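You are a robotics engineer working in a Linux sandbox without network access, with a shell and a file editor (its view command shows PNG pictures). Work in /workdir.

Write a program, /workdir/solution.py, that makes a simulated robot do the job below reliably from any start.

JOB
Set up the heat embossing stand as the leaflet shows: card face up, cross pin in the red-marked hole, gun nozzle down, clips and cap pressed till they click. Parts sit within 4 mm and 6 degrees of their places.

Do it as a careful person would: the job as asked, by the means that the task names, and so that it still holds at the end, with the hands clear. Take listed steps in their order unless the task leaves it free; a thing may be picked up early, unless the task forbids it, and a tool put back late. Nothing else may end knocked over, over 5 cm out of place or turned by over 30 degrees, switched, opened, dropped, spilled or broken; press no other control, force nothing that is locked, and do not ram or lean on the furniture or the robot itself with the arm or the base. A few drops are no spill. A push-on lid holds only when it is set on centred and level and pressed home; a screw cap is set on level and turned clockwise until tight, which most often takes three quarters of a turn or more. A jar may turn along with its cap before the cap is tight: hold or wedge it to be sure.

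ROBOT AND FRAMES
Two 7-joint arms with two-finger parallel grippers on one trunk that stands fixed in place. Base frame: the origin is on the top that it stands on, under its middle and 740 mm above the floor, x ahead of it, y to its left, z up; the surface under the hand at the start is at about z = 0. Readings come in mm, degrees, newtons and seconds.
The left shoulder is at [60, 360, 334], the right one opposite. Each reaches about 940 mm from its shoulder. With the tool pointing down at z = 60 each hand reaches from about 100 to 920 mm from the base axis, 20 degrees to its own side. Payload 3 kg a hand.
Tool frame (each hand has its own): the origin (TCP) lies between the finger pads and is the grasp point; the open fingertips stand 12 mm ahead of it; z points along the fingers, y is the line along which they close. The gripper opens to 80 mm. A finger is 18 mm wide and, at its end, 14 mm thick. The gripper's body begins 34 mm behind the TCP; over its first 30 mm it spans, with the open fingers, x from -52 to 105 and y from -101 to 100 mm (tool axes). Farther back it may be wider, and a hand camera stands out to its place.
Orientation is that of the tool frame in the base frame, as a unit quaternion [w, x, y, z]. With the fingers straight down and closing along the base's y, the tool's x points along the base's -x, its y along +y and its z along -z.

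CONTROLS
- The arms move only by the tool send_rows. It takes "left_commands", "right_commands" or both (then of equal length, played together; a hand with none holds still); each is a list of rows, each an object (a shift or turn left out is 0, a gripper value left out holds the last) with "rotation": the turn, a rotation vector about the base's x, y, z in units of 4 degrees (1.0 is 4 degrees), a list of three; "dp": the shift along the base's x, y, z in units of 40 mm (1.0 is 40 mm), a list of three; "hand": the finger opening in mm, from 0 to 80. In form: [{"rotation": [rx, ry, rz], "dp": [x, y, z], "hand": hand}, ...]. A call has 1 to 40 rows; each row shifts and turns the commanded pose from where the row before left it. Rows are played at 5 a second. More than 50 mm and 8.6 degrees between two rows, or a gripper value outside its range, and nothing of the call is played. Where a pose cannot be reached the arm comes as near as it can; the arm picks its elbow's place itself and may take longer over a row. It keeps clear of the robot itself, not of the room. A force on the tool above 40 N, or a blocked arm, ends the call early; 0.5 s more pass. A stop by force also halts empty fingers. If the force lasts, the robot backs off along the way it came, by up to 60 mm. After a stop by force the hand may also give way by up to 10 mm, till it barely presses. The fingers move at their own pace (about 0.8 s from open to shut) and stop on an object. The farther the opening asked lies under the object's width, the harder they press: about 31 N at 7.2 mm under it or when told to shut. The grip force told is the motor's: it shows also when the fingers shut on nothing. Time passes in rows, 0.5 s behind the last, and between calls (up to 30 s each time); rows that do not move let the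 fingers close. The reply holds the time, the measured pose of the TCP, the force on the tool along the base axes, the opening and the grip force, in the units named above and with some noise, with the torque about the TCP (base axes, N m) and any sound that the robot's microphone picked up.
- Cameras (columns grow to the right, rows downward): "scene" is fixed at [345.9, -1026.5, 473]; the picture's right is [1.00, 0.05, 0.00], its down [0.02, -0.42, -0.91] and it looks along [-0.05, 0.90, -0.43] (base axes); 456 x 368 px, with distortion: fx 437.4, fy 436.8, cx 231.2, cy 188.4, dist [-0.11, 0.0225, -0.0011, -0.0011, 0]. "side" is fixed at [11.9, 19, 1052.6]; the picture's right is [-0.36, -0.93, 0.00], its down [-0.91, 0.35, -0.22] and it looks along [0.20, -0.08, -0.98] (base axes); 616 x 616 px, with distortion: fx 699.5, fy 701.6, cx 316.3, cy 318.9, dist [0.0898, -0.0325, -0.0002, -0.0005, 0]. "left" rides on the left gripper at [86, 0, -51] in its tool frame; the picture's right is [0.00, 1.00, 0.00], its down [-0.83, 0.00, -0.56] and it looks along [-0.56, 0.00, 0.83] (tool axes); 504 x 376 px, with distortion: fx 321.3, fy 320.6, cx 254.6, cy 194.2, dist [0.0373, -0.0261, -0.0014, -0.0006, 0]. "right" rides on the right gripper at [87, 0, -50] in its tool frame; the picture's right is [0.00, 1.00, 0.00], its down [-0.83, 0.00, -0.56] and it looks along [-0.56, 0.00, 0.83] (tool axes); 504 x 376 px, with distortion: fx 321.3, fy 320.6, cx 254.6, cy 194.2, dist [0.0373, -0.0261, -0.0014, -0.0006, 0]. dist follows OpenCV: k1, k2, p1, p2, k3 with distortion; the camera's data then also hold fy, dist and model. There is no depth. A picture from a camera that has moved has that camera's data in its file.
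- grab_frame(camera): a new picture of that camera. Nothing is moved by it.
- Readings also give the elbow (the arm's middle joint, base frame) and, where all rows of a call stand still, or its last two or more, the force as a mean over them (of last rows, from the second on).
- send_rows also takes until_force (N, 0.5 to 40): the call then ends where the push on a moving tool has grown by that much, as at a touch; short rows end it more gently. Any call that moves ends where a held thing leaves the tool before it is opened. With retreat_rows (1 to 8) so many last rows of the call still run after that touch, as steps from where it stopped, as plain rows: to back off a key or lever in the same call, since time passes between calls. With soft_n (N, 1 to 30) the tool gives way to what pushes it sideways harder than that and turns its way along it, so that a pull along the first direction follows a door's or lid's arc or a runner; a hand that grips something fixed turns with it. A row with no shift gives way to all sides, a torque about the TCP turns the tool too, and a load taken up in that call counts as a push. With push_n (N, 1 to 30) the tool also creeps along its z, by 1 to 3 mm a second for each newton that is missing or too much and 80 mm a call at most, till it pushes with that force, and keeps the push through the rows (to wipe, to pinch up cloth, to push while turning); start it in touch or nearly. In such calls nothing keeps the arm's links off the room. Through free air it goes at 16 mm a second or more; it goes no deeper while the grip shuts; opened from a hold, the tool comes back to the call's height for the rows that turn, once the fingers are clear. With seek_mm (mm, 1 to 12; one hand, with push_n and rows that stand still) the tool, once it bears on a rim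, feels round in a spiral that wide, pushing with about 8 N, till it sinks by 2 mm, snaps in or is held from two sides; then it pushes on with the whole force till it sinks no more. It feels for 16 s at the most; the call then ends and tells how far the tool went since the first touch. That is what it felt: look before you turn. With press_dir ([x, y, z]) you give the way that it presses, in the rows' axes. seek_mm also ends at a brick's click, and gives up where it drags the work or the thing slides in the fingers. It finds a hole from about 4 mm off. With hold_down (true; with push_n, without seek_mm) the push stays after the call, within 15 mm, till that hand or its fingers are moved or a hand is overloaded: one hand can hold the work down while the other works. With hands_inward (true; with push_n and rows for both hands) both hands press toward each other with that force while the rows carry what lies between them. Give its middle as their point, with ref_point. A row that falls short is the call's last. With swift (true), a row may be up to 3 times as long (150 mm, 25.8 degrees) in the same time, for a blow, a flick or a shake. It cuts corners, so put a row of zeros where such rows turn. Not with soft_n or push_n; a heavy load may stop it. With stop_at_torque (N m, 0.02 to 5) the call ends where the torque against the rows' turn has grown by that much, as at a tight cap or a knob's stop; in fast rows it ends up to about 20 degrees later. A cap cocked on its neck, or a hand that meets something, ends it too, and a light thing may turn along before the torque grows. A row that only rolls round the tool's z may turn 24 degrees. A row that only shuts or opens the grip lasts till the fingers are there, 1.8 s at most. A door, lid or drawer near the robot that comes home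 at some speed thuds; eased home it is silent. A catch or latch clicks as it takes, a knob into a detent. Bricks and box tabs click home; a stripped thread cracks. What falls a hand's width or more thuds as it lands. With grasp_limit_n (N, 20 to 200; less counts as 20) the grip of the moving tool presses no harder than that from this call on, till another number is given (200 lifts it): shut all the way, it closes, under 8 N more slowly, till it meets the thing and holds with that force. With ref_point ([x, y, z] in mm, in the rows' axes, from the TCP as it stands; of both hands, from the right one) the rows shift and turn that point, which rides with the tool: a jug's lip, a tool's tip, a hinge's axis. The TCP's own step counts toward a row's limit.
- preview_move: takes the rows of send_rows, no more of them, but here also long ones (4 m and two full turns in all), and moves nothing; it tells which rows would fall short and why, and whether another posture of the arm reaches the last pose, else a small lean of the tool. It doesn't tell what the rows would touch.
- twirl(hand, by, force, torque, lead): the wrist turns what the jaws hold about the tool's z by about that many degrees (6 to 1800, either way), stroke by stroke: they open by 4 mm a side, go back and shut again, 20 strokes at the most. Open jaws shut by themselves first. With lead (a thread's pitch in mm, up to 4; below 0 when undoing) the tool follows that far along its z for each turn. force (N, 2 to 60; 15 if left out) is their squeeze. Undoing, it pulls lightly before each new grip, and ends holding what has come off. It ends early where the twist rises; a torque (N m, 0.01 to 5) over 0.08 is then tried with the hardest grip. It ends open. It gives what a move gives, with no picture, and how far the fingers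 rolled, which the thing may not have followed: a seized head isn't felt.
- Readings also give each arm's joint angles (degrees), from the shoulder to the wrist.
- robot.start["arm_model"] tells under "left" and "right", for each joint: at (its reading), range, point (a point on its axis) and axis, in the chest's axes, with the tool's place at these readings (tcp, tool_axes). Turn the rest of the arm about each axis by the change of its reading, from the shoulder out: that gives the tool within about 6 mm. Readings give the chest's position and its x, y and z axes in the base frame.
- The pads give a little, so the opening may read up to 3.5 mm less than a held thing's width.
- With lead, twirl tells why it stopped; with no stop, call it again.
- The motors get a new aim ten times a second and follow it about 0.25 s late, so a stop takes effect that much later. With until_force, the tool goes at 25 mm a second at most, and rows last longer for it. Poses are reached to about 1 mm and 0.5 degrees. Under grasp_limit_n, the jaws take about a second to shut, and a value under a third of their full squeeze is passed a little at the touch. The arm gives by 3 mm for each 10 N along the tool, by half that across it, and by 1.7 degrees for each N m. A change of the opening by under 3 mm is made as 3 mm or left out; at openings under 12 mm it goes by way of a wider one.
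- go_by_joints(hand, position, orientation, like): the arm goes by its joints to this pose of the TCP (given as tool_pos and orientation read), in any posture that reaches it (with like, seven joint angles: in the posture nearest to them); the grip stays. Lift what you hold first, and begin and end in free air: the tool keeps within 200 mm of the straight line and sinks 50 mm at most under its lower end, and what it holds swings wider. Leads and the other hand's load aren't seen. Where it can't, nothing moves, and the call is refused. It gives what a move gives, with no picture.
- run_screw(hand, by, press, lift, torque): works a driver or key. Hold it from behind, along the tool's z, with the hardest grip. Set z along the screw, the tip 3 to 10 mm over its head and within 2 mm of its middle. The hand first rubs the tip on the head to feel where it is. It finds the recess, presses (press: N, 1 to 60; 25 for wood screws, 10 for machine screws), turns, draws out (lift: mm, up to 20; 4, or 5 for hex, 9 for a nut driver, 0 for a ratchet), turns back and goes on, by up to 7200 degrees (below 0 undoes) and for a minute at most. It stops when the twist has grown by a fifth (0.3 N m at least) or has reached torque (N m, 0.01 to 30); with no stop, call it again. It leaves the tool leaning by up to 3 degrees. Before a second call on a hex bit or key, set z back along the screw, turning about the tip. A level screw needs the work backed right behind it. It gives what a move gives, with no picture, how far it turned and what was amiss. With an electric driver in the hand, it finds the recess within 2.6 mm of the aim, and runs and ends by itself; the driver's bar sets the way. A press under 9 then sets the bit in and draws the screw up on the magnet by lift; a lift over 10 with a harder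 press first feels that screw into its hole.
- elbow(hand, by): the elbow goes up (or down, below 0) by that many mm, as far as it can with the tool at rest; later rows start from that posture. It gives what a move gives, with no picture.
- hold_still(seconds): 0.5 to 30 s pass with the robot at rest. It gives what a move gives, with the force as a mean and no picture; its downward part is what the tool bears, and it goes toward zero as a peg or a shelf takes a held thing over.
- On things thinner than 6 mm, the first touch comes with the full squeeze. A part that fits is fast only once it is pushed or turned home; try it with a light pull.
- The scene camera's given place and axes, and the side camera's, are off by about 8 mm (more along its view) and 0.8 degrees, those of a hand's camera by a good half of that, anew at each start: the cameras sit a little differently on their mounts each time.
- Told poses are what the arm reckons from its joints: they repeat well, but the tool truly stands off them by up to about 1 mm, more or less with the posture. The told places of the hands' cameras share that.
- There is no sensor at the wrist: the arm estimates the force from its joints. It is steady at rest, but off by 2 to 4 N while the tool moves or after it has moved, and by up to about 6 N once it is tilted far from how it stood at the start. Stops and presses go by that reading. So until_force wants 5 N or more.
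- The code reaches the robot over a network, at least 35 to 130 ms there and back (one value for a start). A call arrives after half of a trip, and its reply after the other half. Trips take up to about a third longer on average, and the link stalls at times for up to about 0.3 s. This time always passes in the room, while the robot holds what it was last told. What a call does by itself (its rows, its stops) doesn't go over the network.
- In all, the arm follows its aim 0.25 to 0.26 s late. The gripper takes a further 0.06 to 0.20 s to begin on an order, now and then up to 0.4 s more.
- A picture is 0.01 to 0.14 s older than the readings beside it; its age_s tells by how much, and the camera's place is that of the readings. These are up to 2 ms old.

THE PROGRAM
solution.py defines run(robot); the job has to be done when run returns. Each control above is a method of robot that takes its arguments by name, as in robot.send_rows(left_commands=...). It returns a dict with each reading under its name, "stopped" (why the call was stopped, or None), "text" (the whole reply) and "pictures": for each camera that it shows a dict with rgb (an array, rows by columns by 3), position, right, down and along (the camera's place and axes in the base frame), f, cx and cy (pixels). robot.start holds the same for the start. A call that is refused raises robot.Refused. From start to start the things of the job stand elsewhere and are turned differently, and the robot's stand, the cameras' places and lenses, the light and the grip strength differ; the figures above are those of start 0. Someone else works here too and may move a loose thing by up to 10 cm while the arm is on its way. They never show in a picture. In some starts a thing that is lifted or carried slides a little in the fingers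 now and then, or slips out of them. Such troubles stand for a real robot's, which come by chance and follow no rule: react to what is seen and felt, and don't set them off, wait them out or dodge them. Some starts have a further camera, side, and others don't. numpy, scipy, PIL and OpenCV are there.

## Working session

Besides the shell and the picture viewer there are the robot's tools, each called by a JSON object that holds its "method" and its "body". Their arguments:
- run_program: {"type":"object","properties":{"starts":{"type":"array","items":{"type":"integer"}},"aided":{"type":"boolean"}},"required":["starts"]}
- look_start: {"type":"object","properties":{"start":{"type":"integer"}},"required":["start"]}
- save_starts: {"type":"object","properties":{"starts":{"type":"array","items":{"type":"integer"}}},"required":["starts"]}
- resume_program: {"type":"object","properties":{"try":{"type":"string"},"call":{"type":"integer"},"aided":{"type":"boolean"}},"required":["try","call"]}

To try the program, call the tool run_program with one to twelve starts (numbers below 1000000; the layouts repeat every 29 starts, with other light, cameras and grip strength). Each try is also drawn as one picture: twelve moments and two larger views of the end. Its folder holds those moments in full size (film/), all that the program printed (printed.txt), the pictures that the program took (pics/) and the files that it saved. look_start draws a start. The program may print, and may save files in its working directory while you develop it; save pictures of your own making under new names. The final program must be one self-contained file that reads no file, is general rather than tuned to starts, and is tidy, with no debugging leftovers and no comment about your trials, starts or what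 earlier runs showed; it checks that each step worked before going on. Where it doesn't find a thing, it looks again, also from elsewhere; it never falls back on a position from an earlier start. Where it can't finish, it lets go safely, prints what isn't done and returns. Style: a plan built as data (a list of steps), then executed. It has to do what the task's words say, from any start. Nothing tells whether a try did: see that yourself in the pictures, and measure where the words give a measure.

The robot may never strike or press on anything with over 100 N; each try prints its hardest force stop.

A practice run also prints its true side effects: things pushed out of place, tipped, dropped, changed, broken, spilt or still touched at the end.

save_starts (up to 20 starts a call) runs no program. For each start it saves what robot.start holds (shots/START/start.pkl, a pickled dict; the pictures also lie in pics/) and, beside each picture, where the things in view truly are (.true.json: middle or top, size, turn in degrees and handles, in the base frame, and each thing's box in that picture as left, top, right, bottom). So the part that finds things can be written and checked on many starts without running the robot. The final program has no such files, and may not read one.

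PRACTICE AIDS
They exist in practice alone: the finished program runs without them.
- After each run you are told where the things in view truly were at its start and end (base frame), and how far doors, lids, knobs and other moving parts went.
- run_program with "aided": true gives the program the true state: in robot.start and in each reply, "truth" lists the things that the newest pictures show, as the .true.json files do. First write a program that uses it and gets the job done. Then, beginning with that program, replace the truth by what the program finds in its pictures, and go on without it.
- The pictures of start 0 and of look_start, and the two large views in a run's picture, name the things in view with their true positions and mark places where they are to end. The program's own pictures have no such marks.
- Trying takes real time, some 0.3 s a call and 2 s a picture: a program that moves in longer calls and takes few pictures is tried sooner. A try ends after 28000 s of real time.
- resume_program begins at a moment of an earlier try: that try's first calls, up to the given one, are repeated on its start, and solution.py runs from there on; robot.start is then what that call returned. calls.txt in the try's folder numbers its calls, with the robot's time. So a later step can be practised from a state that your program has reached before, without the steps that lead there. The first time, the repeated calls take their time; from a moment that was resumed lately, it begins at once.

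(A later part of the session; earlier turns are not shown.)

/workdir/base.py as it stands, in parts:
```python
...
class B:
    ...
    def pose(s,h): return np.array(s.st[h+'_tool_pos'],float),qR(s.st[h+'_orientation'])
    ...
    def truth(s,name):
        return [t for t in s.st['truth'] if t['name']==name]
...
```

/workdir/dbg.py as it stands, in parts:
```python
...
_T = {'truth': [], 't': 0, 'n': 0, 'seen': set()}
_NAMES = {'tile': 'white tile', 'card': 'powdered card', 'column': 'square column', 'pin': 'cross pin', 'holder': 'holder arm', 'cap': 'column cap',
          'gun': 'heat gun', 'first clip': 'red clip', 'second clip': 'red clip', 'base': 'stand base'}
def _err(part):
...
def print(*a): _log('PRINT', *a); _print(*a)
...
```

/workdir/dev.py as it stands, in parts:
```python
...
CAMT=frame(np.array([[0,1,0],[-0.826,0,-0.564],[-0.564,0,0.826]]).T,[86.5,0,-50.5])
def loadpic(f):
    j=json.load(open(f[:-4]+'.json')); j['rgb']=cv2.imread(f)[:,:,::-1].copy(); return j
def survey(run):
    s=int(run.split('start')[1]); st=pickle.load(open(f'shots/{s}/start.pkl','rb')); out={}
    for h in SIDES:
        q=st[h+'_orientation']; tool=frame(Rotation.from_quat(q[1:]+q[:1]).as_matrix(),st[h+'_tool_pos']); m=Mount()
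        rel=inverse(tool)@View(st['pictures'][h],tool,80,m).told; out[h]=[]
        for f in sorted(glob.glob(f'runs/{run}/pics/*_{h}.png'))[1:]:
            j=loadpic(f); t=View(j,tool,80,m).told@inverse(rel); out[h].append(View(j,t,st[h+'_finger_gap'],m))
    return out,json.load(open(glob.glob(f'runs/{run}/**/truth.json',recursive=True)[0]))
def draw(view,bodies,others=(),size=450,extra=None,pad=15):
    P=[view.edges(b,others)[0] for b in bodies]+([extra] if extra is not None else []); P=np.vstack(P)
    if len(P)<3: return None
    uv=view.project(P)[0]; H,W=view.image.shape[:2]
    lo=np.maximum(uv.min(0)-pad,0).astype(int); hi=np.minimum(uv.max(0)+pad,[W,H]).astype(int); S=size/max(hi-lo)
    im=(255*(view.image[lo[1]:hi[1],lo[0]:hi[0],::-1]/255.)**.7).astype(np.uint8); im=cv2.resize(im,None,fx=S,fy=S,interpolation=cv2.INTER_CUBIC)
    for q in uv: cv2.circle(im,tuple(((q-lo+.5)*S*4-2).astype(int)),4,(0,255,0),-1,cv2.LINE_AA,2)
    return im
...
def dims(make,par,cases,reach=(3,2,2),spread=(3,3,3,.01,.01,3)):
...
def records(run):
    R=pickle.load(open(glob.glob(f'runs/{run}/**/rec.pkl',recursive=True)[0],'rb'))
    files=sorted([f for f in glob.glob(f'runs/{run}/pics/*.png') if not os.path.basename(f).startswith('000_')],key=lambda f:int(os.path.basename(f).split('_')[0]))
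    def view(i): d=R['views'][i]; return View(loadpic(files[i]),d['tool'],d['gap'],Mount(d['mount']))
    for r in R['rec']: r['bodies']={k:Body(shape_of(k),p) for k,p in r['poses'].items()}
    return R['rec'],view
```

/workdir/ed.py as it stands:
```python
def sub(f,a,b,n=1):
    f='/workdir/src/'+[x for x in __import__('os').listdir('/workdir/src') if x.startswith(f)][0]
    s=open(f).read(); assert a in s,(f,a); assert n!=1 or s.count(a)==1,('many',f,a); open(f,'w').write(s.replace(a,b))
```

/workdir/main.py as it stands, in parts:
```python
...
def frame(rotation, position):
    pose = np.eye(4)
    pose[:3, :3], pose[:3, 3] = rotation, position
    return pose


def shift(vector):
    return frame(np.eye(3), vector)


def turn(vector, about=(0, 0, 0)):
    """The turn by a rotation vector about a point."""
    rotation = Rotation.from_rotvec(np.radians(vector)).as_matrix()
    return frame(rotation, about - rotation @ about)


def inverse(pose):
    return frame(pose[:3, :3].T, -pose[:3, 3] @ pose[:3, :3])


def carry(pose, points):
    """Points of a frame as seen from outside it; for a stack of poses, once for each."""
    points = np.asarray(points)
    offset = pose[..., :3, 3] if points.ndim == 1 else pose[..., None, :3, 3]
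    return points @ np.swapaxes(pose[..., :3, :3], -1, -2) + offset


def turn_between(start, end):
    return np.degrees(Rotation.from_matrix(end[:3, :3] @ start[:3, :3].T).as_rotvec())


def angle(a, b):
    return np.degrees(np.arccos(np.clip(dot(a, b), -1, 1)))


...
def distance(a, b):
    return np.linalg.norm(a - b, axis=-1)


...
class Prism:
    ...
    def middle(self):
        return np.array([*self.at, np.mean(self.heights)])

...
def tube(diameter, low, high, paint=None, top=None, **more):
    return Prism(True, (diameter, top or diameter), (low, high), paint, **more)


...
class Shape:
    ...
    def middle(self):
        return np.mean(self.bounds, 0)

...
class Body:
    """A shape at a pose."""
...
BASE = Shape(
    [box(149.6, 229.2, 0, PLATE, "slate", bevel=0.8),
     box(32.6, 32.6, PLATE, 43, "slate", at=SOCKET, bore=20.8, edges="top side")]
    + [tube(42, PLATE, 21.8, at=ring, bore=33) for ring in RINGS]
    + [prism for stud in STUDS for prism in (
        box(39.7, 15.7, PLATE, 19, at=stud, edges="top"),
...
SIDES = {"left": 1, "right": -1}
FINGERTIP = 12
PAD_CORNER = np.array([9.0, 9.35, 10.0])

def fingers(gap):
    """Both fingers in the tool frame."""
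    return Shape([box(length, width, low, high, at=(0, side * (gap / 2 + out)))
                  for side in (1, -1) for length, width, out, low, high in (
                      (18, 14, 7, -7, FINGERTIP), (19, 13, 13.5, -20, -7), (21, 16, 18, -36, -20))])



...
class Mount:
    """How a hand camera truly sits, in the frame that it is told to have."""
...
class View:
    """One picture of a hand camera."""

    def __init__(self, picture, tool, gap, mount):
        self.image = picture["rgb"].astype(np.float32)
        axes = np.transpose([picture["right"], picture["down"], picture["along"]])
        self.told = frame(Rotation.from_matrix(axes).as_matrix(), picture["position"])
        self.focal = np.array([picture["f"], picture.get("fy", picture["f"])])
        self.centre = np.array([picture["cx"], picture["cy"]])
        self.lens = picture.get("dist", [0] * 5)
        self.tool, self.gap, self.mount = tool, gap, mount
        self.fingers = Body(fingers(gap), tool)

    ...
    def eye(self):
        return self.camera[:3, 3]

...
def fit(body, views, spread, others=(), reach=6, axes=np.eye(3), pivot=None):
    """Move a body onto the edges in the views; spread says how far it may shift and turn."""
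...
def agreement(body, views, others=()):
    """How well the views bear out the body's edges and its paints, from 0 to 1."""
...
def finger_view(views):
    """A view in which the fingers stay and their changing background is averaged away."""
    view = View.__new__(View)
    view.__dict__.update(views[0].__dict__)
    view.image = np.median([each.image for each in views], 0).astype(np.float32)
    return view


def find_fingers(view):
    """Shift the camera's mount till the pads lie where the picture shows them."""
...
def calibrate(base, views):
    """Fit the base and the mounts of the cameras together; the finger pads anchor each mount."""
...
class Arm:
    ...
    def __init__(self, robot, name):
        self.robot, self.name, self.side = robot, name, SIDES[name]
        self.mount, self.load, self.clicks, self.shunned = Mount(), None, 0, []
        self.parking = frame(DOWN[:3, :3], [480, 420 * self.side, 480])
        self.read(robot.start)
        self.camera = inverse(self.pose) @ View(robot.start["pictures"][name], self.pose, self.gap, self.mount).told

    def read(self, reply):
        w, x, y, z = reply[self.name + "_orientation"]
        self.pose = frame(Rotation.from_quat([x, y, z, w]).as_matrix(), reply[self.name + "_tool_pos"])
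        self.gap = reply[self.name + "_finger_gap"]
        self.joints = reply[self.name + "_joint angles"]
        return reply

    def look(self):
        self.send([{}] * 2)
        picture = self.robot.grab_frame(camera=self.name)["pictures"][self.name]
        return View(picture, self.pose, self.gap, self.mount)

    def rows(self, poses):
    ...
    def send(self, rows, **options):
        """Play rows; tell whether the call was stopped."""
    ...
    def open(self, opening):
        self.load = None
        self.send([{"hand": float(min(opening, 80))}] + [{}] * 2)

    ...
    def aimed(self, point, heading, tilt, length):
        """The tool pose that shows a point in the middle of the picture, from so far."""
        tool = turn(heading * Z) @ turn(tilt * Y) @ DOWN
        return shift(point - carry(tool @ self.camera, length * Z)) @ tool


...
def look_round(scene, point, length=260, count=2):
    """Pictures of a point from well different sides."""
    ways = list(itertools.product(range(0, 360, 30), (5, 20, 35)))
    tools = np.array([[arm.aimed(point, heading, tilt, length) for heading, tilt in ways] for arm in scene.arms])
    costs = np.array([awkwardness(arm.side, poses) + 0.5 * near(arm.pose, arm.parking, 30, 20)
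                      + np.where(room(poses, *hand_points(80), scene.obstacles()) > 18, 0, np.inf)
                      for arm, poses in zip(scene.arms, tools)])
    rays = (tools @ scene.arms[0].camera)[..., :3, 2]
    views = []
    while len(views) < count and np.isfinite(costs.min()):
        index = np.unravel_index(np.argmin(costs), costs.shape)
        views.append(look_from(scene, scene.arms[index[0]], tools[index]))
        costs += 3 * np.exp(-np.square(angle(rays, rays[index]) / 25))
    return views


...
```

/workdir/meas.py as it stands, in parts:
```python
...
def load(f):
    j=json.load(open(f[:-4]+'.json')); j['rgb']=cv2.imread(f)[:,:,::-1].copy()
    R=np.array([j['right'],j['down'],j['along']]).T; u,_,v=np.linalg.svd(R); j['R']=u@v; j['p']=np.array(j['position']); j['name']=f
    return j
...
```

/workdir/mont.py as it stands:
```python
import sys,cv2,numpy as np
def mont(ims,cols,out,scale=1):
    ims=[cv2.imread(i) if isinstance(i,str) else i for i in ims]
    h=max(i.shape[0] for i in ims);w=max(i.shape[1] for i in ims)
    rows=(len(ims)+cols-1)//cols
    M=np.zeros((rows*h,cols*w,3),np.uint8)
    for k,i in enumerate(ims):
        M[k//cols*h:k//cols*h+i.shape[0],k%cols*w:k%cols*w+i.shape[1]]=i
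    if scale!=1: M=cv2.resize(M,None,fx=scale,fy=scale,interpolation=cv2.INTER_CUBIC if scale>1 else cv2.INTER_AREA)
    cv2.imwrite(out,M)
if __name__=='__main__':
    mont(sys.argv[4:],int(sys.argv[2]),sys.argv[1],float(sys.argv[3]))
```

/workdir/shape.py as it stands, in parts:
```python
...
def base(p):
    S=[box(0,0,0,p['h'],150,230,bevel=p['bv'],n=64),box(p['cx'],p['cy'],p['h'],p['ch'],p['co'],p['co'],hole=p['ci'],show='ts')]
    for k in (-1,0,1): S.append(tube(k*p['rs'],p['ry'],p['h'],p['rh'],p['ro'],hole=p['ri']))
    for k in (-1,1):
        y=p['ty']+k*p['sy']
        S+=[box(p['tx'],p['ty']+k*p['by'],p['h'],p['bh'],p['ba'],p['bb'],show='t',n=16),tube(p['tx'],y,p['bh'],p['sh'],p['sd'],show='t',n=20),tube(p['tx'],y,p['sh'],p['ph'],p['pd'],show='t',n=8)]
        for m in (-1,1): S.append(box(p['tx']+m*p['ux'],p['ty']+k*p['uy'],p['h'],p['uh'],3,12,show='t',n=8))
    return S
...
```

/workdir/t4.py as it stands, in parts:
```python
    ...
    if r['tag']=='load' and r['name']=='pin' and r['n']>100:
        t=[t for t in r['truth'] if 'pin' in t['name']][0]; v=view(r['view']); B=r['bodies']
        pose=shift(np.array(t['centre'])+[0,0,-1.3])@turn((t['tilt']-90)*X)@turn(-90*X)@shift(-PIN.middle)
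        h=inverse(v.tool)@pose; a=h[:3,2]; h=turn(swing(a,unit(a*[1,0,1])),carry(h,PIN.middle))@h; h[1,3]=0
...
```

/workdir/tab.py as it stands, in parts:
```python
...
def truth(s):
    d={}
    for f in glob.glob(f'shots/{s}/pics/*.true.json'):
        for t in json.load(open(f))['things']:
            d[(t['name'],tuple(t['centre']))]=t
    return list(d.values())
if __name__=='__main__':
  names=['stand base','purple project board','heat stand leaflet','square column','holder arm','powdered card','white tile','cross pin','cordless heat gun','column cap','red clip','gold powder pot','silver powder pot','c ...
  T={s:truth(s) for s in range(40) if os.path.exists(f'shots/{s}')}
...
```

View /workdir/v/s.png

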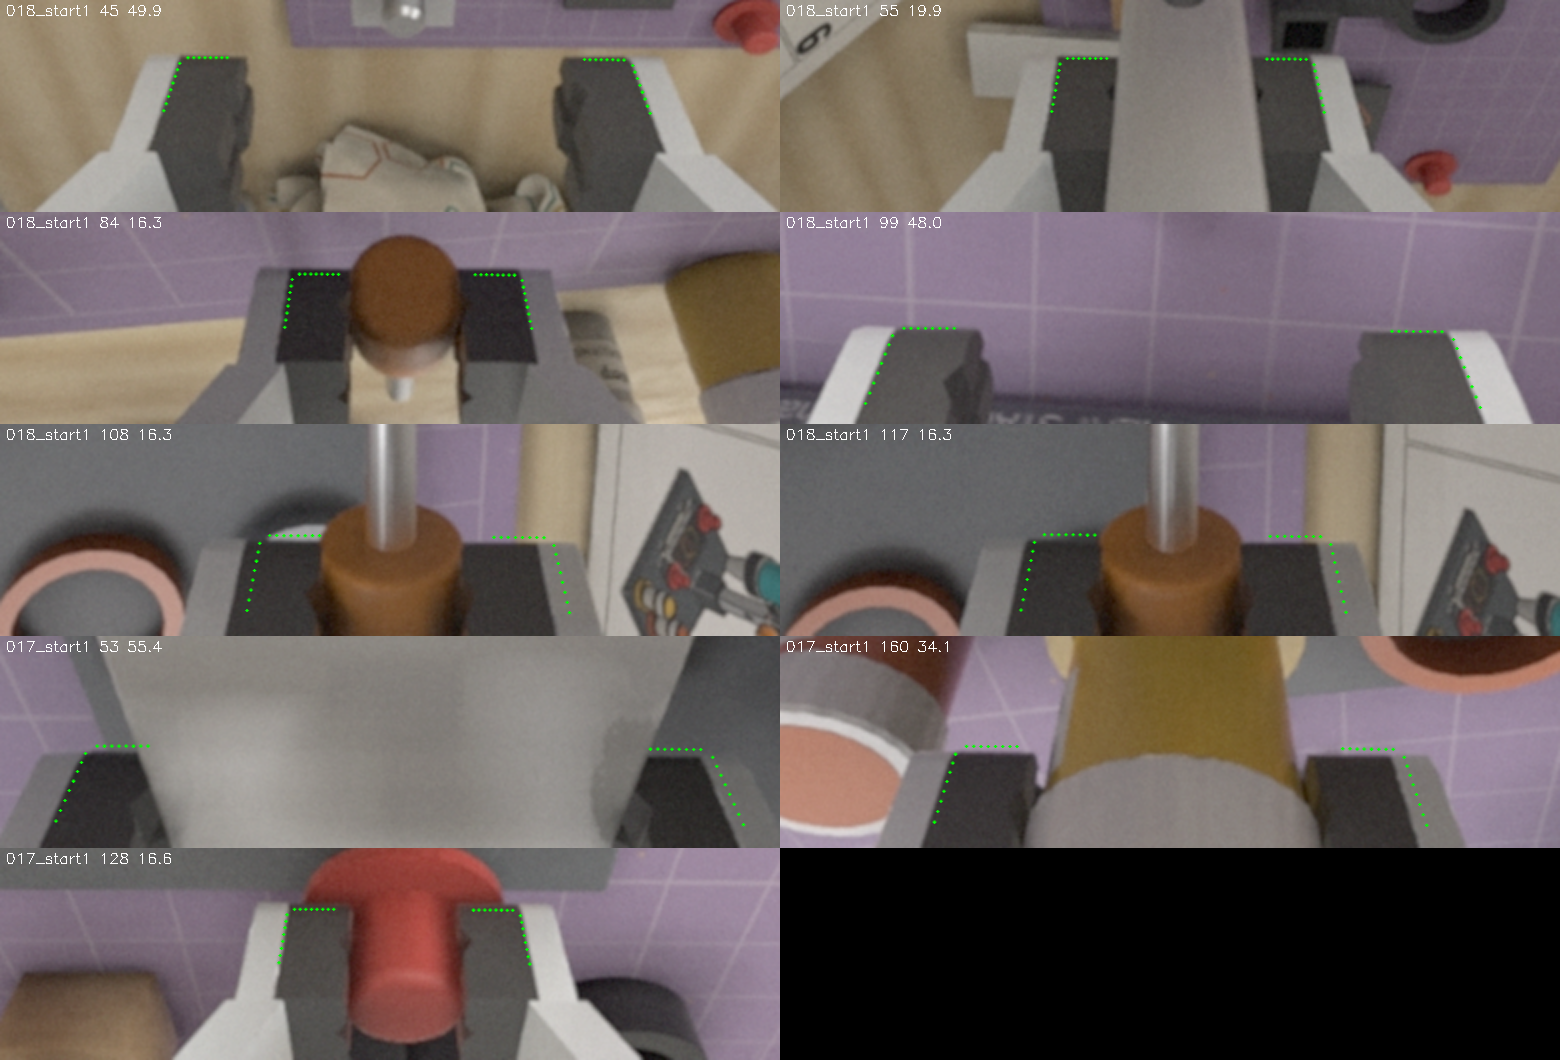

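```bash
cd /workdir && cat > t5.py <<'E'
from dev import *
for run in ('018_start1','017_start1'):
    rec,view=records(run); last=None
    for r in rec:
        if r['n']==last: continue
        last=r['n']; v=view(r['view']); rel=inverse(v.tool)@v.told
        print(r['n'],r['tag'],r['name'],v.gap,rel[:3,3],turn_between(CAMT,rel))
E
python3 t5.py | head -40; cat runs/018_start1/pics/015_*.json; ls runs/018_start1/pics | head -60 | tail -12
```

```text
45 refine column 49.9 [ 85.76   0.05 -49.44] [0.17 0.18 0.01]
55 load column 19.9 [ 86.09  -0.19 -49.37] [0.06 0.06 0.05]
62 refine column 28.1 [ 85.89   0.01 -49.17] [0.06 0.12 0.1 ]
75 refine pin 48.0 [ 86.63   0.08 -49.24] [0.13 0.03 0.01]
84 load pin 16.3 [ 86.46  -0.42 -49.27] [ 0.06  0.2  -0.09]
93 refine pin 26.4 [ 86.3   -0.11 -49.52] [0.09 0.21 0.02]
99 refine pin 48.0 [ 87.36   0.11 -50.29] [-0.04  0.    0.01]
108 load pin 16.3 [ 86.48  -1.63 -50.79] [-0.05  0.22 -0.06]
117 load pin 16.3 [ 86.11  -1.03 -50.33] [-0.06  0.06 -0.01]
127 load pin 16.3 [ 86.8   -0.93 -50.52] [-0.05  0.2  -0.04]
135 load pin 16.3 [ 86.55  -0.97 -50.65] [ 0.04  0.14 -0.06]
143 load pin 16.3 [ 86.18  -1.28 -50.86] [-0.1   0.23 -0.05]
152 load pin 16.3 [ 86.33  -1.55 -50.87] [-0.06  0.24 -0.05]
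163 load pin 16.3 [ 86.64  -1.13 -50.65] [-0.17  0.15 -0.03]
173 load pin 16.3 [ 86.68  -1.49 -50.32] [-0.1   0.13 -0.11]
182 load pin 16.3 [ 86.3   -1.34 -50.49] [-0.05  0.19 -0.11]
189 load pin 16.3 [ 86.53  -1.55 -50.49] [-0.14  0.1  -0.03]
44 refine tile 79.9 [ 87.69  -0.14 -50.42] [-0.03  0.07 -0.04]
53 load tile 55.4 [ 86.33  -0.97 -50.62] [-0.14  0.17 -0.04]
61 refine tile 64.3 [ 86.43  -1.14 -50.53] [-0.06  0.13 -0.03]
67 refine card 79.9 [ 86.23  -0.07 -49.42] [0.06 0.08 0.04]
77 load card 53.3 [ 86.3   -0.11 -49.2 ] [ 0.02  0.06 -0.05]
84 refine card 62.4 [ 86.01  -0.41 -49.3 ] [-0.01  0.07 -0.03]
89 refine first clip 48.5 [ 86.1   -0.22 -49.36] [ 0.09  0.06 -0.07]
99 load first clip 16.3 [ 86.14   0.3  -49.49] [0.13 0.11 0.09]
114 refine first clip 26.6 [ 86.12   0.03 -49.06] [0.09 0.01 0.03]
119 refine second clip 47.5 [ 86.01  -0.15 -49.4 ] [0.1  0.1  0.07]
128 load second clip 16.6 [ 86.13   0.27 -48.92] [0.14 0.01 0.05]
145 refine second clip 26.6 [ 86.12   0.   -49.37] [ 0.07  0.09 -0.05]
151 refine gold pot 64.3 [ 85.63  -1.11 -50.69] [-0.02  0.24  0.03]
160 load gold pot 34.1 [ 86.05  -1.08 -50.23] [-0.12  0.11 -0.1 ]
169 refine gold pot 42.0 [ 86.09  -1.37 -49.96] [-0.06  0.15 -0.09]
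{"position": [259.6, 299.4, 399.2], "right": [0.0034, 1.0, 0.0039], "down": [1.0, -0.0034, 0.0053], "along": [0.0053, 0.0039, -1.0], "f": 321.3, "cx": 254.6, "cy": 194.2, "fy": 320.6, "dist": [0.0373, -0.0261, -0.0014, -0.0006, 0], "model": "radial", "age_s": 0.101}141_left.json
141_left.png
151_left.json
151_left.png
160_left.json
160_left.png
168_left.json
168_left.png
178_left.json
178_left.png
190_left.json
190_left.png
```

```bash
cd /workdir && cat > t5.py <<'E'
from dev import *
R=[]
for s in range(40):
    st=pickle.load(open(f'shots/{s}/start.pkl','rb'))
    for h in SIDES:
        q=st[h+'_orientation']; tool=frame(Rotation.from_quat(q[1:]+q[:1]).as_matrix(),st[h+'_tool_pos'])
        rel=inverse(tool)@View(st['pictures'][h],tool,80,Mount()).told; R.append(np.r_[rel[:3,3],turn_between(CAMT,rel)])
R=np.array(R); print(R.mean(0),R.std(0),abs(R-R.mean(0)).max(0)); print(R[::2].mean(0),R[1::2].mean(0)); print(R[:8]); print(CAMT)
print(st['arm_model']['left'])
print([k for k in st])
# c,d fit
for run in ('018_start1','017_start1'):
  R_=pickle.load(open(f'runs/{run}/rec.pkl','rb')) if os.path.exists(f'runs/{run}/rec.pkl') else pickle.load(open(glob.glob(f'runs/{run}/**/rec.pkl',recursive=True)[0],'rb'))
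  rec,view=records(run); V=[view(i) for i in range(len(R_['views']))]
  for sgn in (1,-1):
    vs=[v for v in V[12:] if np.sign(v.mount.pose[2,3])==sgn]
    A=np.vstack([np.c_[v.tool[:3,:3],np.eye(3)] for v in vs]); b=np.concatenate([v.told[:3,3]-v.tool[:3,3] for v in vs])
    x=np.linalg.lstsq(A,b,rcond=None)[0]; print(run,sgn,len(vs),x,(A@x-b).std())
E
python3 t5.py
```

```text
[ 86.08   0.02 -49.93   0.01   0.1    0.  ] [0.69 0.53 0.54 0.05 0.07 0.05] [2.28 1.39 1.73 0.12 0.17 0.14]
[ 85.99   0.04 -50.37   0.01   0.1   -0.  ] [ 86.18  -0.   -49.5    0.01   0.11   0.01]
[[ 85.5   -0.83 -50.47   0.07   0.09   0.05]
 [ 87.    -0.2  -48.9    0.04   0.05  -0.05]
 [ 87.5   -0.2  -50.5    0.    -0.04  -0.06]
 [ 86.    -0.03 -49.5   -0.01  -0.01   0.01]
 [ 87.6   -0.47 -50.23   0.04   0.06  -0.04]
 [ 86.2   -0.3  -49.3    0.01   0.13  -0.02]
 [ 85.1   -0.63 -50.67  -0.01   0.1    0.14]
 [ 86.2   -0.07 -49.6   -0.01   0.08   0.06]]
[[  0.    -0.83  -0.56  86.5 ]
 [  1.     0.     0.     0.  ]
 [  0.    -0.56   0.83 -50.5 ]
 [  0.     0.     0.     1.  ]]
{'at': [9.36, -1.66, 4.62, 126.6, 0.17, 55.03, 13.88], 'range': [[-164.0, 164.0], [-99.0, 99.0], [-164.0, 164.0], [6.0, 174.0], [-164.0, 164.0], [-33.0, 179.0], [-209.0, 119.0]], 'point': [[60.0, 360.0, 0.0], [60.0, 360.0, 0.0], [51.0, 361.5, 315.9], [131.0, 341.6, 318.3], [482.4, 254.5, 166.0], [482.4, 254.5, 166.0], [567.9, 233.4, 59.0]], 'axis': [[0.0, 0.0, -1.0], [0.1627, 0.9867, 0.0], [0.0285, -0.0047, -0.9996], [0.2415, 0.9704, 0.0023], [-0.7958, 0.1967, 0.5728], [0.2399, 0.9708, 0.0], [-0.0004, 0.0001, 1.0]], 'slides': [False, False, False, False, False, False, False], 'tcp': [567.9, 233.3, -41.0], 'tool_axes': [[-1.0, 0.0, -0.0004], [0.0, 1.0, -0.0001], [0.0004, -0.0001, -1.0]]}
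['stopped', 'text', 't', 'left_tool_pos', 'left_orientation', 'left_contact_force', 'left_wrist_torque', 'left_finger_gap', 'left_finger_force', 'left_joint angles', 'left_elbow', 'right_tool_pos', 'right_orientation', 'right_contact_force', 'right_wrist_torque', 'right_finger_gap', 'right_finger_force', 'right_joint angles', 'right_elbow', 'chest position', 'chest axes', 'pictures', 'arm_model']
018_start1 1 12 [ 85.76  -0.17 -49.98  -1.35   0.19   0.58] 0.21102882761562491
018_start1 -1 6 [ 85.84  -0.14 -51.75  -0.08  -0.08  -2.45] 0.12134784999892333
017_start1 1 7 [ 86.35   0.12 -51.72  -1.33  -0.04  -1.31] 0.15792116175619597
017_start1 -1 9 [ 86.55  -0.25 -50.51  -0.24   0.41  -1.23] 0.1568848938513698
```

```bash
cd /workdir && python3 - <<'E'
from ed import sub
sub('b','''FINGERTIP = 12
''','''CAMERA = shift([86, 0, -50]) @ turn(-34.2 * Y) @ turn(90 * Z)
FINGERTIP = 12
''')
sub('c','''    def __init__(self, picture, tool, gap, mount):''','''    def __init__(self, picture, gap, mount):''')
sub('c','''        self.tool, self.gap, self.mount = tool, gap, mount
        self.fingers = Body(fingers(gap), tool)''','''        self.tool, self.gap, self.mount = self.told @ inverse(CAMERA), gap, mount
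        self.fingers = Body(fingers(gap), self.tool)''')
sub('e','''        self.read(robot.start)
        self.camera = inverse(self.pose) @ View(robot.start["pictures"][name], self.pose, self.gap, self.mount).told
''','''        self.bias, self.looks = np.zeros(3), 0
        self.read(robot.start)
        self.view(robot.start)
''')
sub('e','''reply[self.name + "_tool_pos"])
''','''reply[self.name + "_tool_pos"] + self.bias)
''')
sub('e','''    def look(self):
        self.send([{}] * 2)
        picture = self.robot.grab_frame(camera=self.name)["pictures"][self.name]
        return View(picture, self.pose, self.gap, self.mount)
''','''    def view(self, reply):
        """The reply's picture; its place also shows the bias of the tool's told position."""
        view = View(reply["pictures"][self.name], self.gap, self.mount)
        self.looks += 1
        change = (view.tool[:3, 3] - self.pose[:3, 3]) / self.looks
        self.bias, self.pose = self.bias + change, shift(change) @ self.pose
        return view

    def look(self):
        self.send([{}] * 2)
        return self.view(self.robot.grab_frame(camera=self.name))
''')
sub('e','tool @ self.camera','tool @ CAMERA')
sub('h','scene.arms[0].camera','CAMERA')
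s=open('dev.py').read()
s=s.replace("rel=inverse(tool)@View(st['pictures'][h],tool,80,m).told; out[h]=[]","out[h]=[]").replace("t=View(j,tool,80,m).told@inverse(rel); out[h].append(View(j,t,st[h+'_finger_gap'],m))","out[h].append(View(j,st[h+'_finger_gap'],m))").replace("View(loadpic(files[i]),d['tool'],d['gap'],Mount(d['mount']))","View(loadpic(files[i]),d['gap'],Mount(d['mount']))")
open('dev.py','w').write(s)
E
cat t1.py; cat > t5.py <<'E'
from dev import *
print(turn_between(CAMT,CAMERA))
for run in ('018_start1','017_start1'):
    V,T=survey(run); V={h:V[h][:6] for h in V}; b=[x for x in T if x['name']=='stand base'][0]['centre']
    for h in V: find_fingers(finger_view(V[h]))
    allv=V['left']+V['right']; base=calibrate(Body(BASE,shift([b[0],b[1],9])),allv)
    print(base.pose[:3,3],b,[ (V[h][0].mount.pose[:3,3],turn_between(np.eye(4),V[h][0].mount.pose)) for h in V])
    pickle.dump({h:V[h][0].mount.pose for h in V},open(f'v/m{run}.pkl','wb'))
E
python3 t5.py
```

```text
from dev import *
def run(name,show):
    V,T=survey(name); A=V['left']+V['right']; t0=time.time()
    for h in V: find_fingers(finger_view(V[h]))
    board=likely_places(BOARD,0,np.arange(-10,11,2.),A,count=1)[0]; board.pose[2,3]=0
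    base,sc=search(BASE,[0],A,[board],[]); base=calibrate(base,A)
    board=fit(board,A,(8,8,.01,.01,.01,2),[base]); F=[board,base]; O=[base]
    lf=likely_places(LEAFLET_FOOT,0,np.arange(-10,11,1.),A,count=1)[0]
    tl=[x for x in T if 'leaflet' in x['name']][0]
    reg=(WORKTOP[0],np.array([lf.middle[0]+10,WORKTOP[1][1]]))
    line=f"{name} lf{(lf.middle-tl['centre'])[:2].round()} {turn_between(np.eye(4),lf.pose)[2]-tl['yaw']-90:.0f} bd{(board.middle-base.middle)[:2].round()}"
    for k,sh,le in (('base',None,0),('gun',GUN,[90]),('holder',HOLDER,[0]),('card',CARD,[0]),('tile',TILE,[0]),('square',Shape(COLUMN.prisms+BLOCK.prisms),[0]),('pin',PIN,[90]),('clip',CLIP,[0]),('clip',CLIP,[0]),*[(p,POTS[p],[0,88]) for p in POWDERS],('cap',CAP,[0])):
        if sh: b,sc=search(sh,le,A,F[:1],O,reg if k!='square' else (board.points.min(0)[:2]+10,board.points.max(0)[:2]-25)); O.append(b)
        else: b=base
        if k=='square': b=Body(COLUMN,b.pose)
        t=min([x for x in T if k in x['name'] and 'yaw' in x and 'reel' not in x['name']],key=lambda x:distance(b.middle,x['centre']))
        e=b.middle-t['centre']; da=angle(b.pose[:3,2],Z)-t['tilt']; bad=np.abs(e).max()>2.2 or abs(da)>3.5
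        line+=f" {k[:4]}{sc*100:.0f}"+(f"!{e.round()}{da:.0f}/{t['tilt']}" if bad else '')
        if bad:
            vs=sorted([v for v in A if v.sees(b.middle[None])[0]],key=lambda v:distance(v.eye,b.middle)); show+=[x for x in [draw(v,[b],size=300) for v in vs[:1]] if x is not None]
    print(line,f'{time.time()-t0:.0f}s',flush=True)
show=[]
for s in sys.argv[2:]: run(f'009_start{s}' if '_' not in s else s,show)
if show: mont(show[:24],6,f'v/{sys.argv[1]}.png')
[ 0.    0.13 -0.  ]Traceback (most recent call last):
  File "/workdir/t5.py", line 4, in <module>
    V,T=survey(run); V={h:V[h][:6] for h in V}; b=[x for x in T if x['name']=='stand base'][0]['centre']
        ~~~~~~^^^^^
  File "/workdir/dev.py", line 18, in survey
    return out,json.load(open(glob.glob(f'runs/{run}/**/truth.json',recursive=True)[0]))
                              ~~~~~~~~~~~~~~~~~~~~~~~~~~~~~~~~~~~~~~~~~~~~~~~~~~~~~^^^
IndexError: list index out of range
```

```bash
cd /workdir && python3 - <<'E'
s=open('dev.py').read()
s=s.replace("""    return out,json.load(open(glob.glob(f'runs/{run}/**/truth.json',recursive=True)[0]))""","""    f=glob.glob(f'runs/{run}/**/truth.json',recursive=True)
    if f: return out,json.load(open(f[0]))
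    T={}
    for f in glob.glob(f'shots/{s%29 if s>39 else s}/pics/*.true.json'):
        j=json.load(open(f)); j=j if isinstance(j,list) else [v for v in j.values() if isinstance(v,list)][0]
        for t in j:
            if 'centre' in t: T[t['name'],tuple(t['centre'])]=t
    return {h:out[h][:6] for h in out},list(T.values())""").replace("sorted(glob.glob(f'runs/{run}/pics/*_{h}.png'))[1:]","sorted(glob.glob(f'runs/{run}/pics/*_{h}.png'),key=lambda f:int(os.path.basename(f).split('_')[0]))[1:]")
open('dev.py','w').write(s)
E
python3 t5.py; python3 t1.py a 0 1 2 3 4 5 & python3 t1.py b 6 7 8 9 10 11; wait
```

```text
[ 0.    0.13 -0.  ]
[430.07 -99.68   8.91] [430.0, -100.0, 31.0] [(array([-0.48, -2.44, 15.34]), array([-0.07,  0.03, -0.44])), (array([-2.06, -1.68, -5.57]), array([ 0.02, -0.11, -0.12]))]
[430.11 -99.78   8.88] [430.0, -100.0, 31.0] [(array([-0.47, -2.48, 15.36]), array([-0.1 ,  0.02, -0.44])), (array([-1.99, -1.67, -5.59]), array([ 0.03, -0.14, -0.1 ]))]
009_start0 lf[-98.  -4.] 0 bd[-45.  -0.] base53 gun86 hold80 card81 tile75 squa70 pin73 clip89 clip87 gold89 copp78 silv79 cap86 41s
009_start6 lf[-100.    3.] 0 bd[-46.   0.] base67 gun87 hold76![-2.  0. -0.]0/0 card69 tile72 squa58![-1.  0. -3.]0/0 pin70 clip91 clip89 gold81 copp67 silv71 cap96 42s
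009_start7 lf[-98.  -5.] 0 bd[-45.  -0.] base61 gun86 hold85 card63 tile85 squa61 pin74 clip92 clip88 gold90 copp88 silv88 cap93 37s
009_start1 lf[-97.  -1.] -1 bd[-45.   0.] base60 gun84 hold72 card66 tile70 squa51 pin70 clip80 clip77 gold68 copp69 silv72 cap74 39s
009_start8 lf[-98.  -3.] -1 bd[-45.   1.] base55 gun78 hold65 card62 tile80 squa61 pin68 clip85 clip84 gold82![-1.  0. -3.]0/88 copp74![-1. -0. -3.]-5/88 silv67 cap90 37s
009_start2 lf[-97.  -1.] 0 bd[-45.   0.] base48 gun88 hold81 card73 tile84 squa61 pin77 clip89 clip77 gold83 copp86 silv73 cap93 43s
009_start9 lf[-97.  -4.] 0 bd[-45.   0.] base51 gun89 hold77 card73 tile81![ 1. -0.  2.]8/0 squa63 pin73 clip91 clip89 gold90 copp88 silv63![-2. -2. -3.]-6/18 cap98 39s
009_start3 lf[-97.   3.] 0 bd[-45.   0.] base44 gun87 hold79 card81 tile88 squa67 pin64 clip95 clip87 gold83 copp72 silv78 cap88 41s
009_start10 lf[-99.   3.] 0 bd[-45.   0.] base57 gun83 hold72 card65 tile73 squa61 pin77 clip85 clip84 gold80 copp72 silv74 cap87 37s
009_start4 lf[-98.  -4.] 1 bd[-45.  -0.] base63 gun82 hold83 card78 tile95 squa67 pin74 clip96 clip95 gold82 copp87 silv87 cap90 36s
009_start11 lf[-96.  -2.] -1 bd[-45.  -0.] base50 gun84 hold80 card68 tile76 squa60 pin72 clip95 clip86 gold89 copp74 silv76 cap90 37s
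009_start5 lf[-99.   1.] 0 bd[-45.   0.] base51 gun87 hold82 card87 tile99 squa65 pin75 clip89 clip77 gold80 copp87 silv88 cap97![ 0. -1. -2.]0/0 33s
```

```bash
cd /workdir && sed -i "s|t=\[t for t in r\['truth'\] if 'pin' in t\['name'\]\]\[0\]; v=view(r\['view'\]); B=r\['bodies'\]|&; v.mount.pose=pickle.load(open('v/m018_start1.pkl','rb'))['left']|; s|+\[0,0,-1.3\]||" t4.py && python3 t4.py
```

```text
100 2.7 -2.5/-0.6/0.73 -2.6/0.0/0.78 -2.6/-1.0/0.77 -3.3/-0.9/0.78 -3.4/-0.7/0.77 -3.0/-0.9/0.77 -3.1/-1.7/0.75 -2.2/-1.7/0.76 -2.9/-1.3/0.75 -2.3/-2.0/0.76
100 1.5 -2.3/-0.6/0.76 -3.1/-0.2/0.79 -2.7/-1.2/0.79 -3.3/-0.9/0.79 -3.5/-0.8/0.79 -3.5/-1.1/0.80 -3.5/-1.9/0.77 -2.5/-2.0/0.79 -3.2/-1.6/0.77 -2.7/-2.1/0.78
3 2.7 -2.7/-0.7/0.73 -2.6/0.0/0.78 -2.6/-1.0/0.77 -3.3/-0.9/0.78 -3.4/-0.7/0.77 -3.0/-0.9/0.77 -3.1/-1.7/0.75 -2.2/-1.7/0.76 -2.9/-1.3/0.75 -2.3/-2.0/0.76
3 1.5 -2.3/-0.5/0.76 -3.1/-0.2/0.79 -2.7/-1.2/0.79 -3.3/-0.8/0.80 -3.5/-0.8/0.79 -3.7/-1.2/0.80 -3.5/-1.9/0.77 -2.5/-2.0/0.79 -3.2/-1.6/0.78 -2.6/-2.1/0.78
2 2.7 -2.7/-0.7/0.73 -2.6/0.0/0.78 -2.6/-1.0/0.77 -3.3/-0.9/0.78 -3.4/-0.7/0.77 -3.0/-0.9/0.77 -3.1/-1.7/0.75 -2.2/-1.7/0.76 -2.9/-1.3/0.75 -2.3/-2.0/0.76
2 1.5 -2.3/-0.5/0.76 -3.1/-0.3/0.79 -2.6/-1.1/0.79 -3.3/-0.9/0.79 -3.5/-0.8/0.79 -3.6/-1.2/0.80 -3.5/-1.9/0.77 -2.5/-2.0/0.79 -3.2/-1.6/0.78 -2.6/-2.1/0.78Traceback (most recent call last):
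  File "/workdir/t4.py", line 27, in <module>
    dims(make,dict(K=18,d=5.9,c=53,L=56,t=3.4),[c[:3] for c in cases],(3,3,2),(2,2,.7,.3,.3,1))
    ~~~~^^^^^^^^^^^^^^^^^^^^^^^^^^^^^^^^^^^^^^^^^^^^^^^^^^^^^^^^^^^^^^^^^^^^^^^^^^^^^^^^^^^^^^^
  File "/workdir/dev.py", line 64, in dims
    print('med %.2f'%np.median(abs(np.concatenate(res))),' '.join(f'{k}={par[k]:.2f}±{s:.2f}' for k,s in zip(keys,sd)))
                                   ~~~~~~~~~~~~~~^^^^^
ValueError: need at least one array to concatenate
```

```bash
cd /workdir && cat > t6.py <<'E'
from t4 import *
def make(p):
    s=Shape([tube(p['K'], 0, 16, "orange", bevel=p['b']), tube(p['d'], 16, p['c'], "steel", edges="side"),tube(p['d'], p['c'], p['L'], top=p['t'], edges="top side")]); s.step=1.37; return s
par,cs=dims(make,dict(K=18,d=5.9,c=53,L=56,t=3.4,b=.7),[c[:3] for c in cases],(1.5,1,1),(2,2,1,.3,.3,1))
for (pose,vs,o,t),c in zip(cases,cs): b=Body(make(par),c[0]); print(b.middle-t['centre'],angle(b.pose[:3,2],-Z)-t['tilt'],end=' | ')
out=[]
for pose,vs,o,t in cases:
    tool=vs[0].tool; b=fit(Body(make(par),pose),vs,(3,.5,3,.7,8,.7),o,1.5,tool[:3,:3],tool[:3,3])
    out.append(f"{angle(b.pose[:3,2],-Z)-t['tilt']:.1f}/{b.middle[2]-t['centre'][2]:.1f}/{agreement(b,vs,o):.2f}")
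print(); print(*out)
mont([draw(c[1][0],[Body(make(par),c[0])],c[2],800) for c in cs[::3]],4,'v/s.png')
E
python3 t6.py
```

```text
med 0.21 K=17.30±0.36 d=5.58±0.01 c=53.94±0.18 L=56.39±0.15 t=2.22±0.09 b=-0.26±0.61
[-0.78 -0.2   0.25] -0.518033832873968 | [-0.64 -0.33  0.59] -0.8440869132295177 | [-0.26 -0.19 -0.58] -1.1075113583728466 | [-1.04 -0.62 -0.01] -1.2134196965240562 | [-0.1  -0.65  0.13] -1.257112513282209 | [-1.16 -0.42 -0.15] -1.3480938196025392 | [-0.09 -0.58 -0.82] -1.4048172779153134 | [-0.53 -0.42 -1.05] -1.5221239496764127 | [-0.18 -0.18 -0.51] -1.6035263332751413 | [-0.36 -0.22 -1.05] -1.6997653167446884 | 
-0.5/0.3/0.78 -2.1/0.4/0.85 -1.8/-0.8/0.85 -1.8/-0.1/0.83 -2.0/0.0/0.85 -1.9/-0.3/0.84 -1.9/-1.0/0.82 -0.6/-0.7/0.80 -1.8/-0.4/0.80 0.7/1.0/0.79
```

View /workdir/v/s.png

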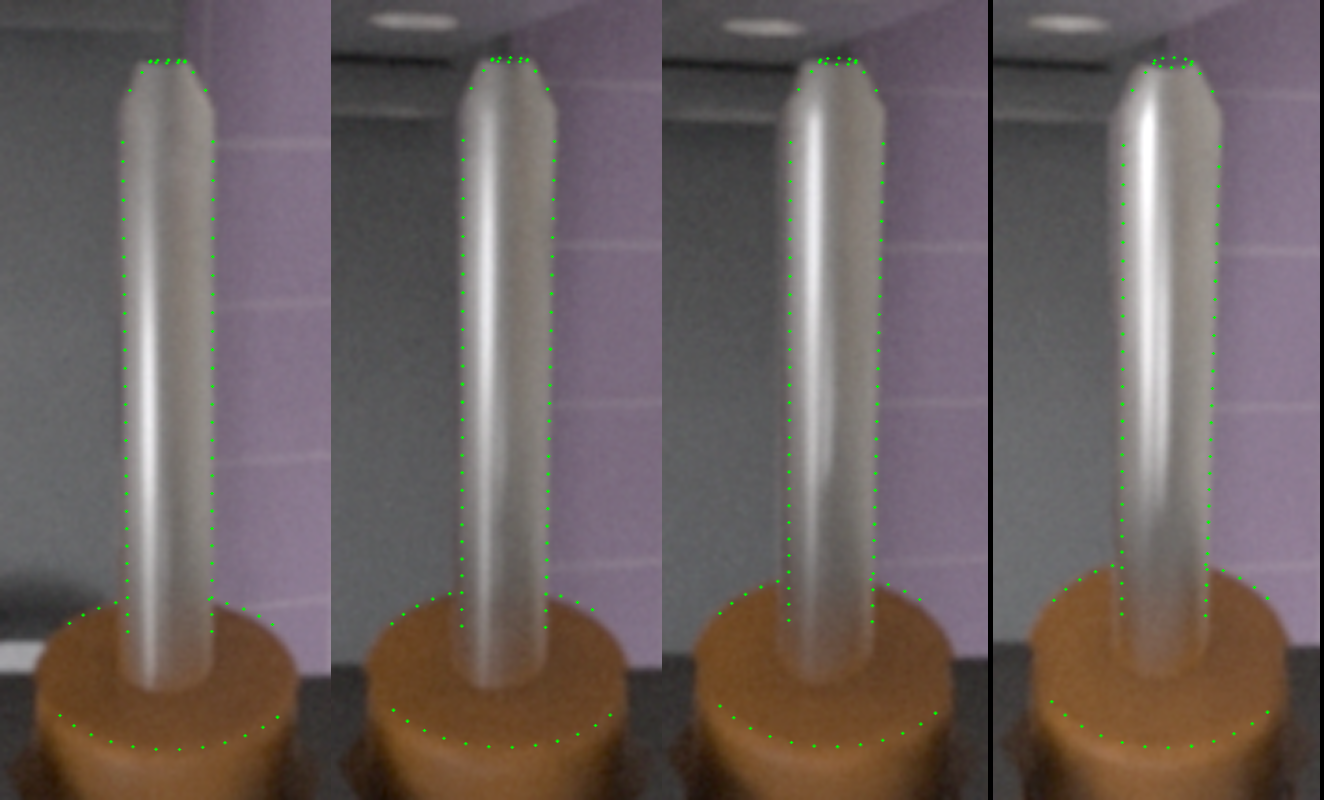

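```bash
cd /workdir && python3 - <<'E'
from ed import sub
sub('c','self.fingers = Body(fingers(gap), self.tool)','self.fingers = Body(fingers(gap + 3.5), self.tool)')
E
cat > t6.py <<'E'
from t4 import *
def make(p,e='side'):
    s=Shape([tube(p['K'], 0, 16, "orange", bevel=p['b']), tube(p['d'], 16, p['c'], "steel", edges=e),tube(p['d'], p['c'], p['L'], top=p['t'], edges="top")]); s.step=p.get('s',1.37); return s
par,cs=dims(make,dict(K=18,d=5.9,c=53,L=56,t=3.4,b=.7),[c[:3] for c in cases],(1.5,1,1),(2,2,1,.3,.1,1))
for par,e in ((par,'side'),(dict(K=18,d=5.7,c=53,L=56,t=3,b=.4),'side'),(dict(K=18,d=5.7,c=53,L=56,t=3,b=.4),''),(dict(K=18,d=5.7,c=53,L=56,t=3,b=.4,s=2.7),'side'),(dict(K=18,d=5.7,c=53,L=56,t=3,b=.8,s=2.7),'side')):
  out=[]
  for pose,vs,o,t in cases:
    tool=vs[0].tool; b=fit(Body(make(par,e),pose),vs,(3,.5,3,.7,8,.7),o,1.5,tool[:3,:3],tool[:3,3])
    tip=(carry(b.pose,[0,0,56])-carry(pose,[0,0,56]))[2]
    out.append(f"{angle(b.pose[:3,2],-Z)-t['tilt']:.1f}/{tip:.1f}/{agreement(b,vs,o):.2f}")
  print(*out)
E
python3 t6.py
```

```text
med 0.30 K=17.92±0.06 d=5.60±0.01 c=53.00±5.00 L=56.11±0.05 t=1.78±0.10 b=0.93±0.10
-0.6/0.4/0.73 -2.0/0.1/0.78 -1.4/-0.6/0.81 -1.7/-0.0/0.78 -1.9/-0.2/0.81 -1.8/-0.2/0.80 -1.8/-1.0/0.79 -0.5/0.1/0.78 -1.4/-0.1/0.76 0.5/1.7/0.76
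-1.9/-0.4/0.75 -3.1/-0.6/0.77 -2.8/-1.4/0.82 -3.1/-0.9/0.79 -3.2/-1.0/0.80 -3.2/-1.0/0.80 -3.3/-2.0/0.78 -2.2/-1.4/0.78 -2.9/-1.3/0.76 -2.4/-1.6/0.78
-1.8/-0.4/0.62 -2.8/-0.4/0.71 -2.7/-1.3/0.72 -3.2/-1.1/0.71 -3.2/-1.0/0.68 -3.5/-1.4/0.71 0.2/1.9/0.64 1.0/2.5/0.66 -3.1/-1.5/0.64 0.8/2.1/0.62
-1.3/-0.0/0.64 -2.9/-0.5/0.75 -2.8/-1.4/0.79 -3.1/-1.0/0.76 -3.3/-1.3/0.78 -3.3/-1.2/0.75 -3.3/-2.1/0.75 -2.3/-1.5/0.74 -2.9/-1.5/0.76 -1.7/-0.7/0.74
-1.0/0.2/0.67 -2.4/-0.3/0.73 -2.3/-1.2/0.78 -2.7/-0.9/0.75 -2.8/-1.0/0.77 -2.6/-0.8/0.77 -2.8/-1.8/0.74 -1.6/-1.0/0.73 -2.3/-1.1/0.76 -1.6/-1.0/0.75
```

```bash
cd /workdir && python3 - <<'E'
from ed import sub
sub('b','''PIN = Shape([tube(18, 0, 16, "orange", bevel=0.8), tube(5.9, 16, 53, "steel", edges="side"),
             tube(5.9, 53, 56, top=3.4, edges="top side")])''','''PIN = Shape([tube(18, 0, 16, "orange", bevel=0.95), tube(5.6, 16, 53, "steel", edges="side"),
             tube(5.6, 53, 56, top=2, edges="top")])''')
E
cat > t5.py <<'E'
from dev import *
kit=('pot','tile','powdered card','column','pin','holder','gun','red clip','leaflet','stand base','project board')
for s in range(29):
    T={}
    for f in glob.glob(f'shots/{s}/pics/*.true.json'):
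        j=json.load(open(f)); j=j if isinstance(j,list) else [v for v in j.values() if isinstance(v,list)][0]
        for t in j:
            if 'centre' in t: T[t['name'],tuple(t['centre'])]=t
    T=list(T.values()); K=[t for t in T if any(k in t['name'] for k in kit[:8])]; b=[t for t in T if 'stand base' in t['name']][0]['centre']
    print(s,[int(x) for x in b[:2]],*[f"{t['name'][:14]}{[int(x) for x in t['centre'][:2]]}{[int(x) for x in t.get('size',[])]}d{min(distance(np.array(t['centre'][:2]),np.array(k['centre'][:2])) for k in K):.0f}".replace(' ','') for t in T if not any(k in t['name'] for k in kit)])
E
python3 t5.py
```

```text
0 [380, -200]
1 [430, -100] napkin[431,461][]d233
2 [430, -100] napkin[431,461][]d236
3 [430, -100] napkin[431,461][]d161 patternedpape[665,540][152,152,9]d319
4 [430, -50] napkin[431,511][]d183
5 [380, -50] napkin[380,511][]d217
6 [430, -100] napkin[431,461][]d261
7 [430, -150] napkin[431,411][]d217
8 [430, -100] napkin[431,461][]d238
9 [430, -200] napkin[431,361][]d211
10 [430, -100] napkin[431,461][]d249
11 [430, -100] napkin[431,461][]d159
12 [430, -200] napkin[431,361][]d261
13 [430, 0] napkin[431,561][]d226 patternedpape[665,640][152,152,9]d415
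14 [430, -150] napkin[431,411][]d260
15 [430, -100] napkin[431,461][]d173
16 [430, -100] napkin[431,461][]d261
17 [430, -50] napkin[431,511][]d165
18 [430, -100] napkin[431,461][]d195
19 [380, -150] napkin[381,411][]d261
20 [380, -50] patternedpape[615,590][152,152,9]d331 napkin[381,511][]d238
21 [430, -100] napkin[431,461][]d182
22 [380, -50] napkin[381,511][]d219
23 [430, -100] napkin[431,461][]d173
24 [380, -100] napkin[381,461][]d239
25 [430, -100] napkin[431,461][]d202
26 [380, -50] napkin[381,511][]d183
27 [380, -50] napkin[381,511][]d202 patternedpape[615,590][152,152,9]d401
28 [380, -100] napkin[381,461][]d223
```

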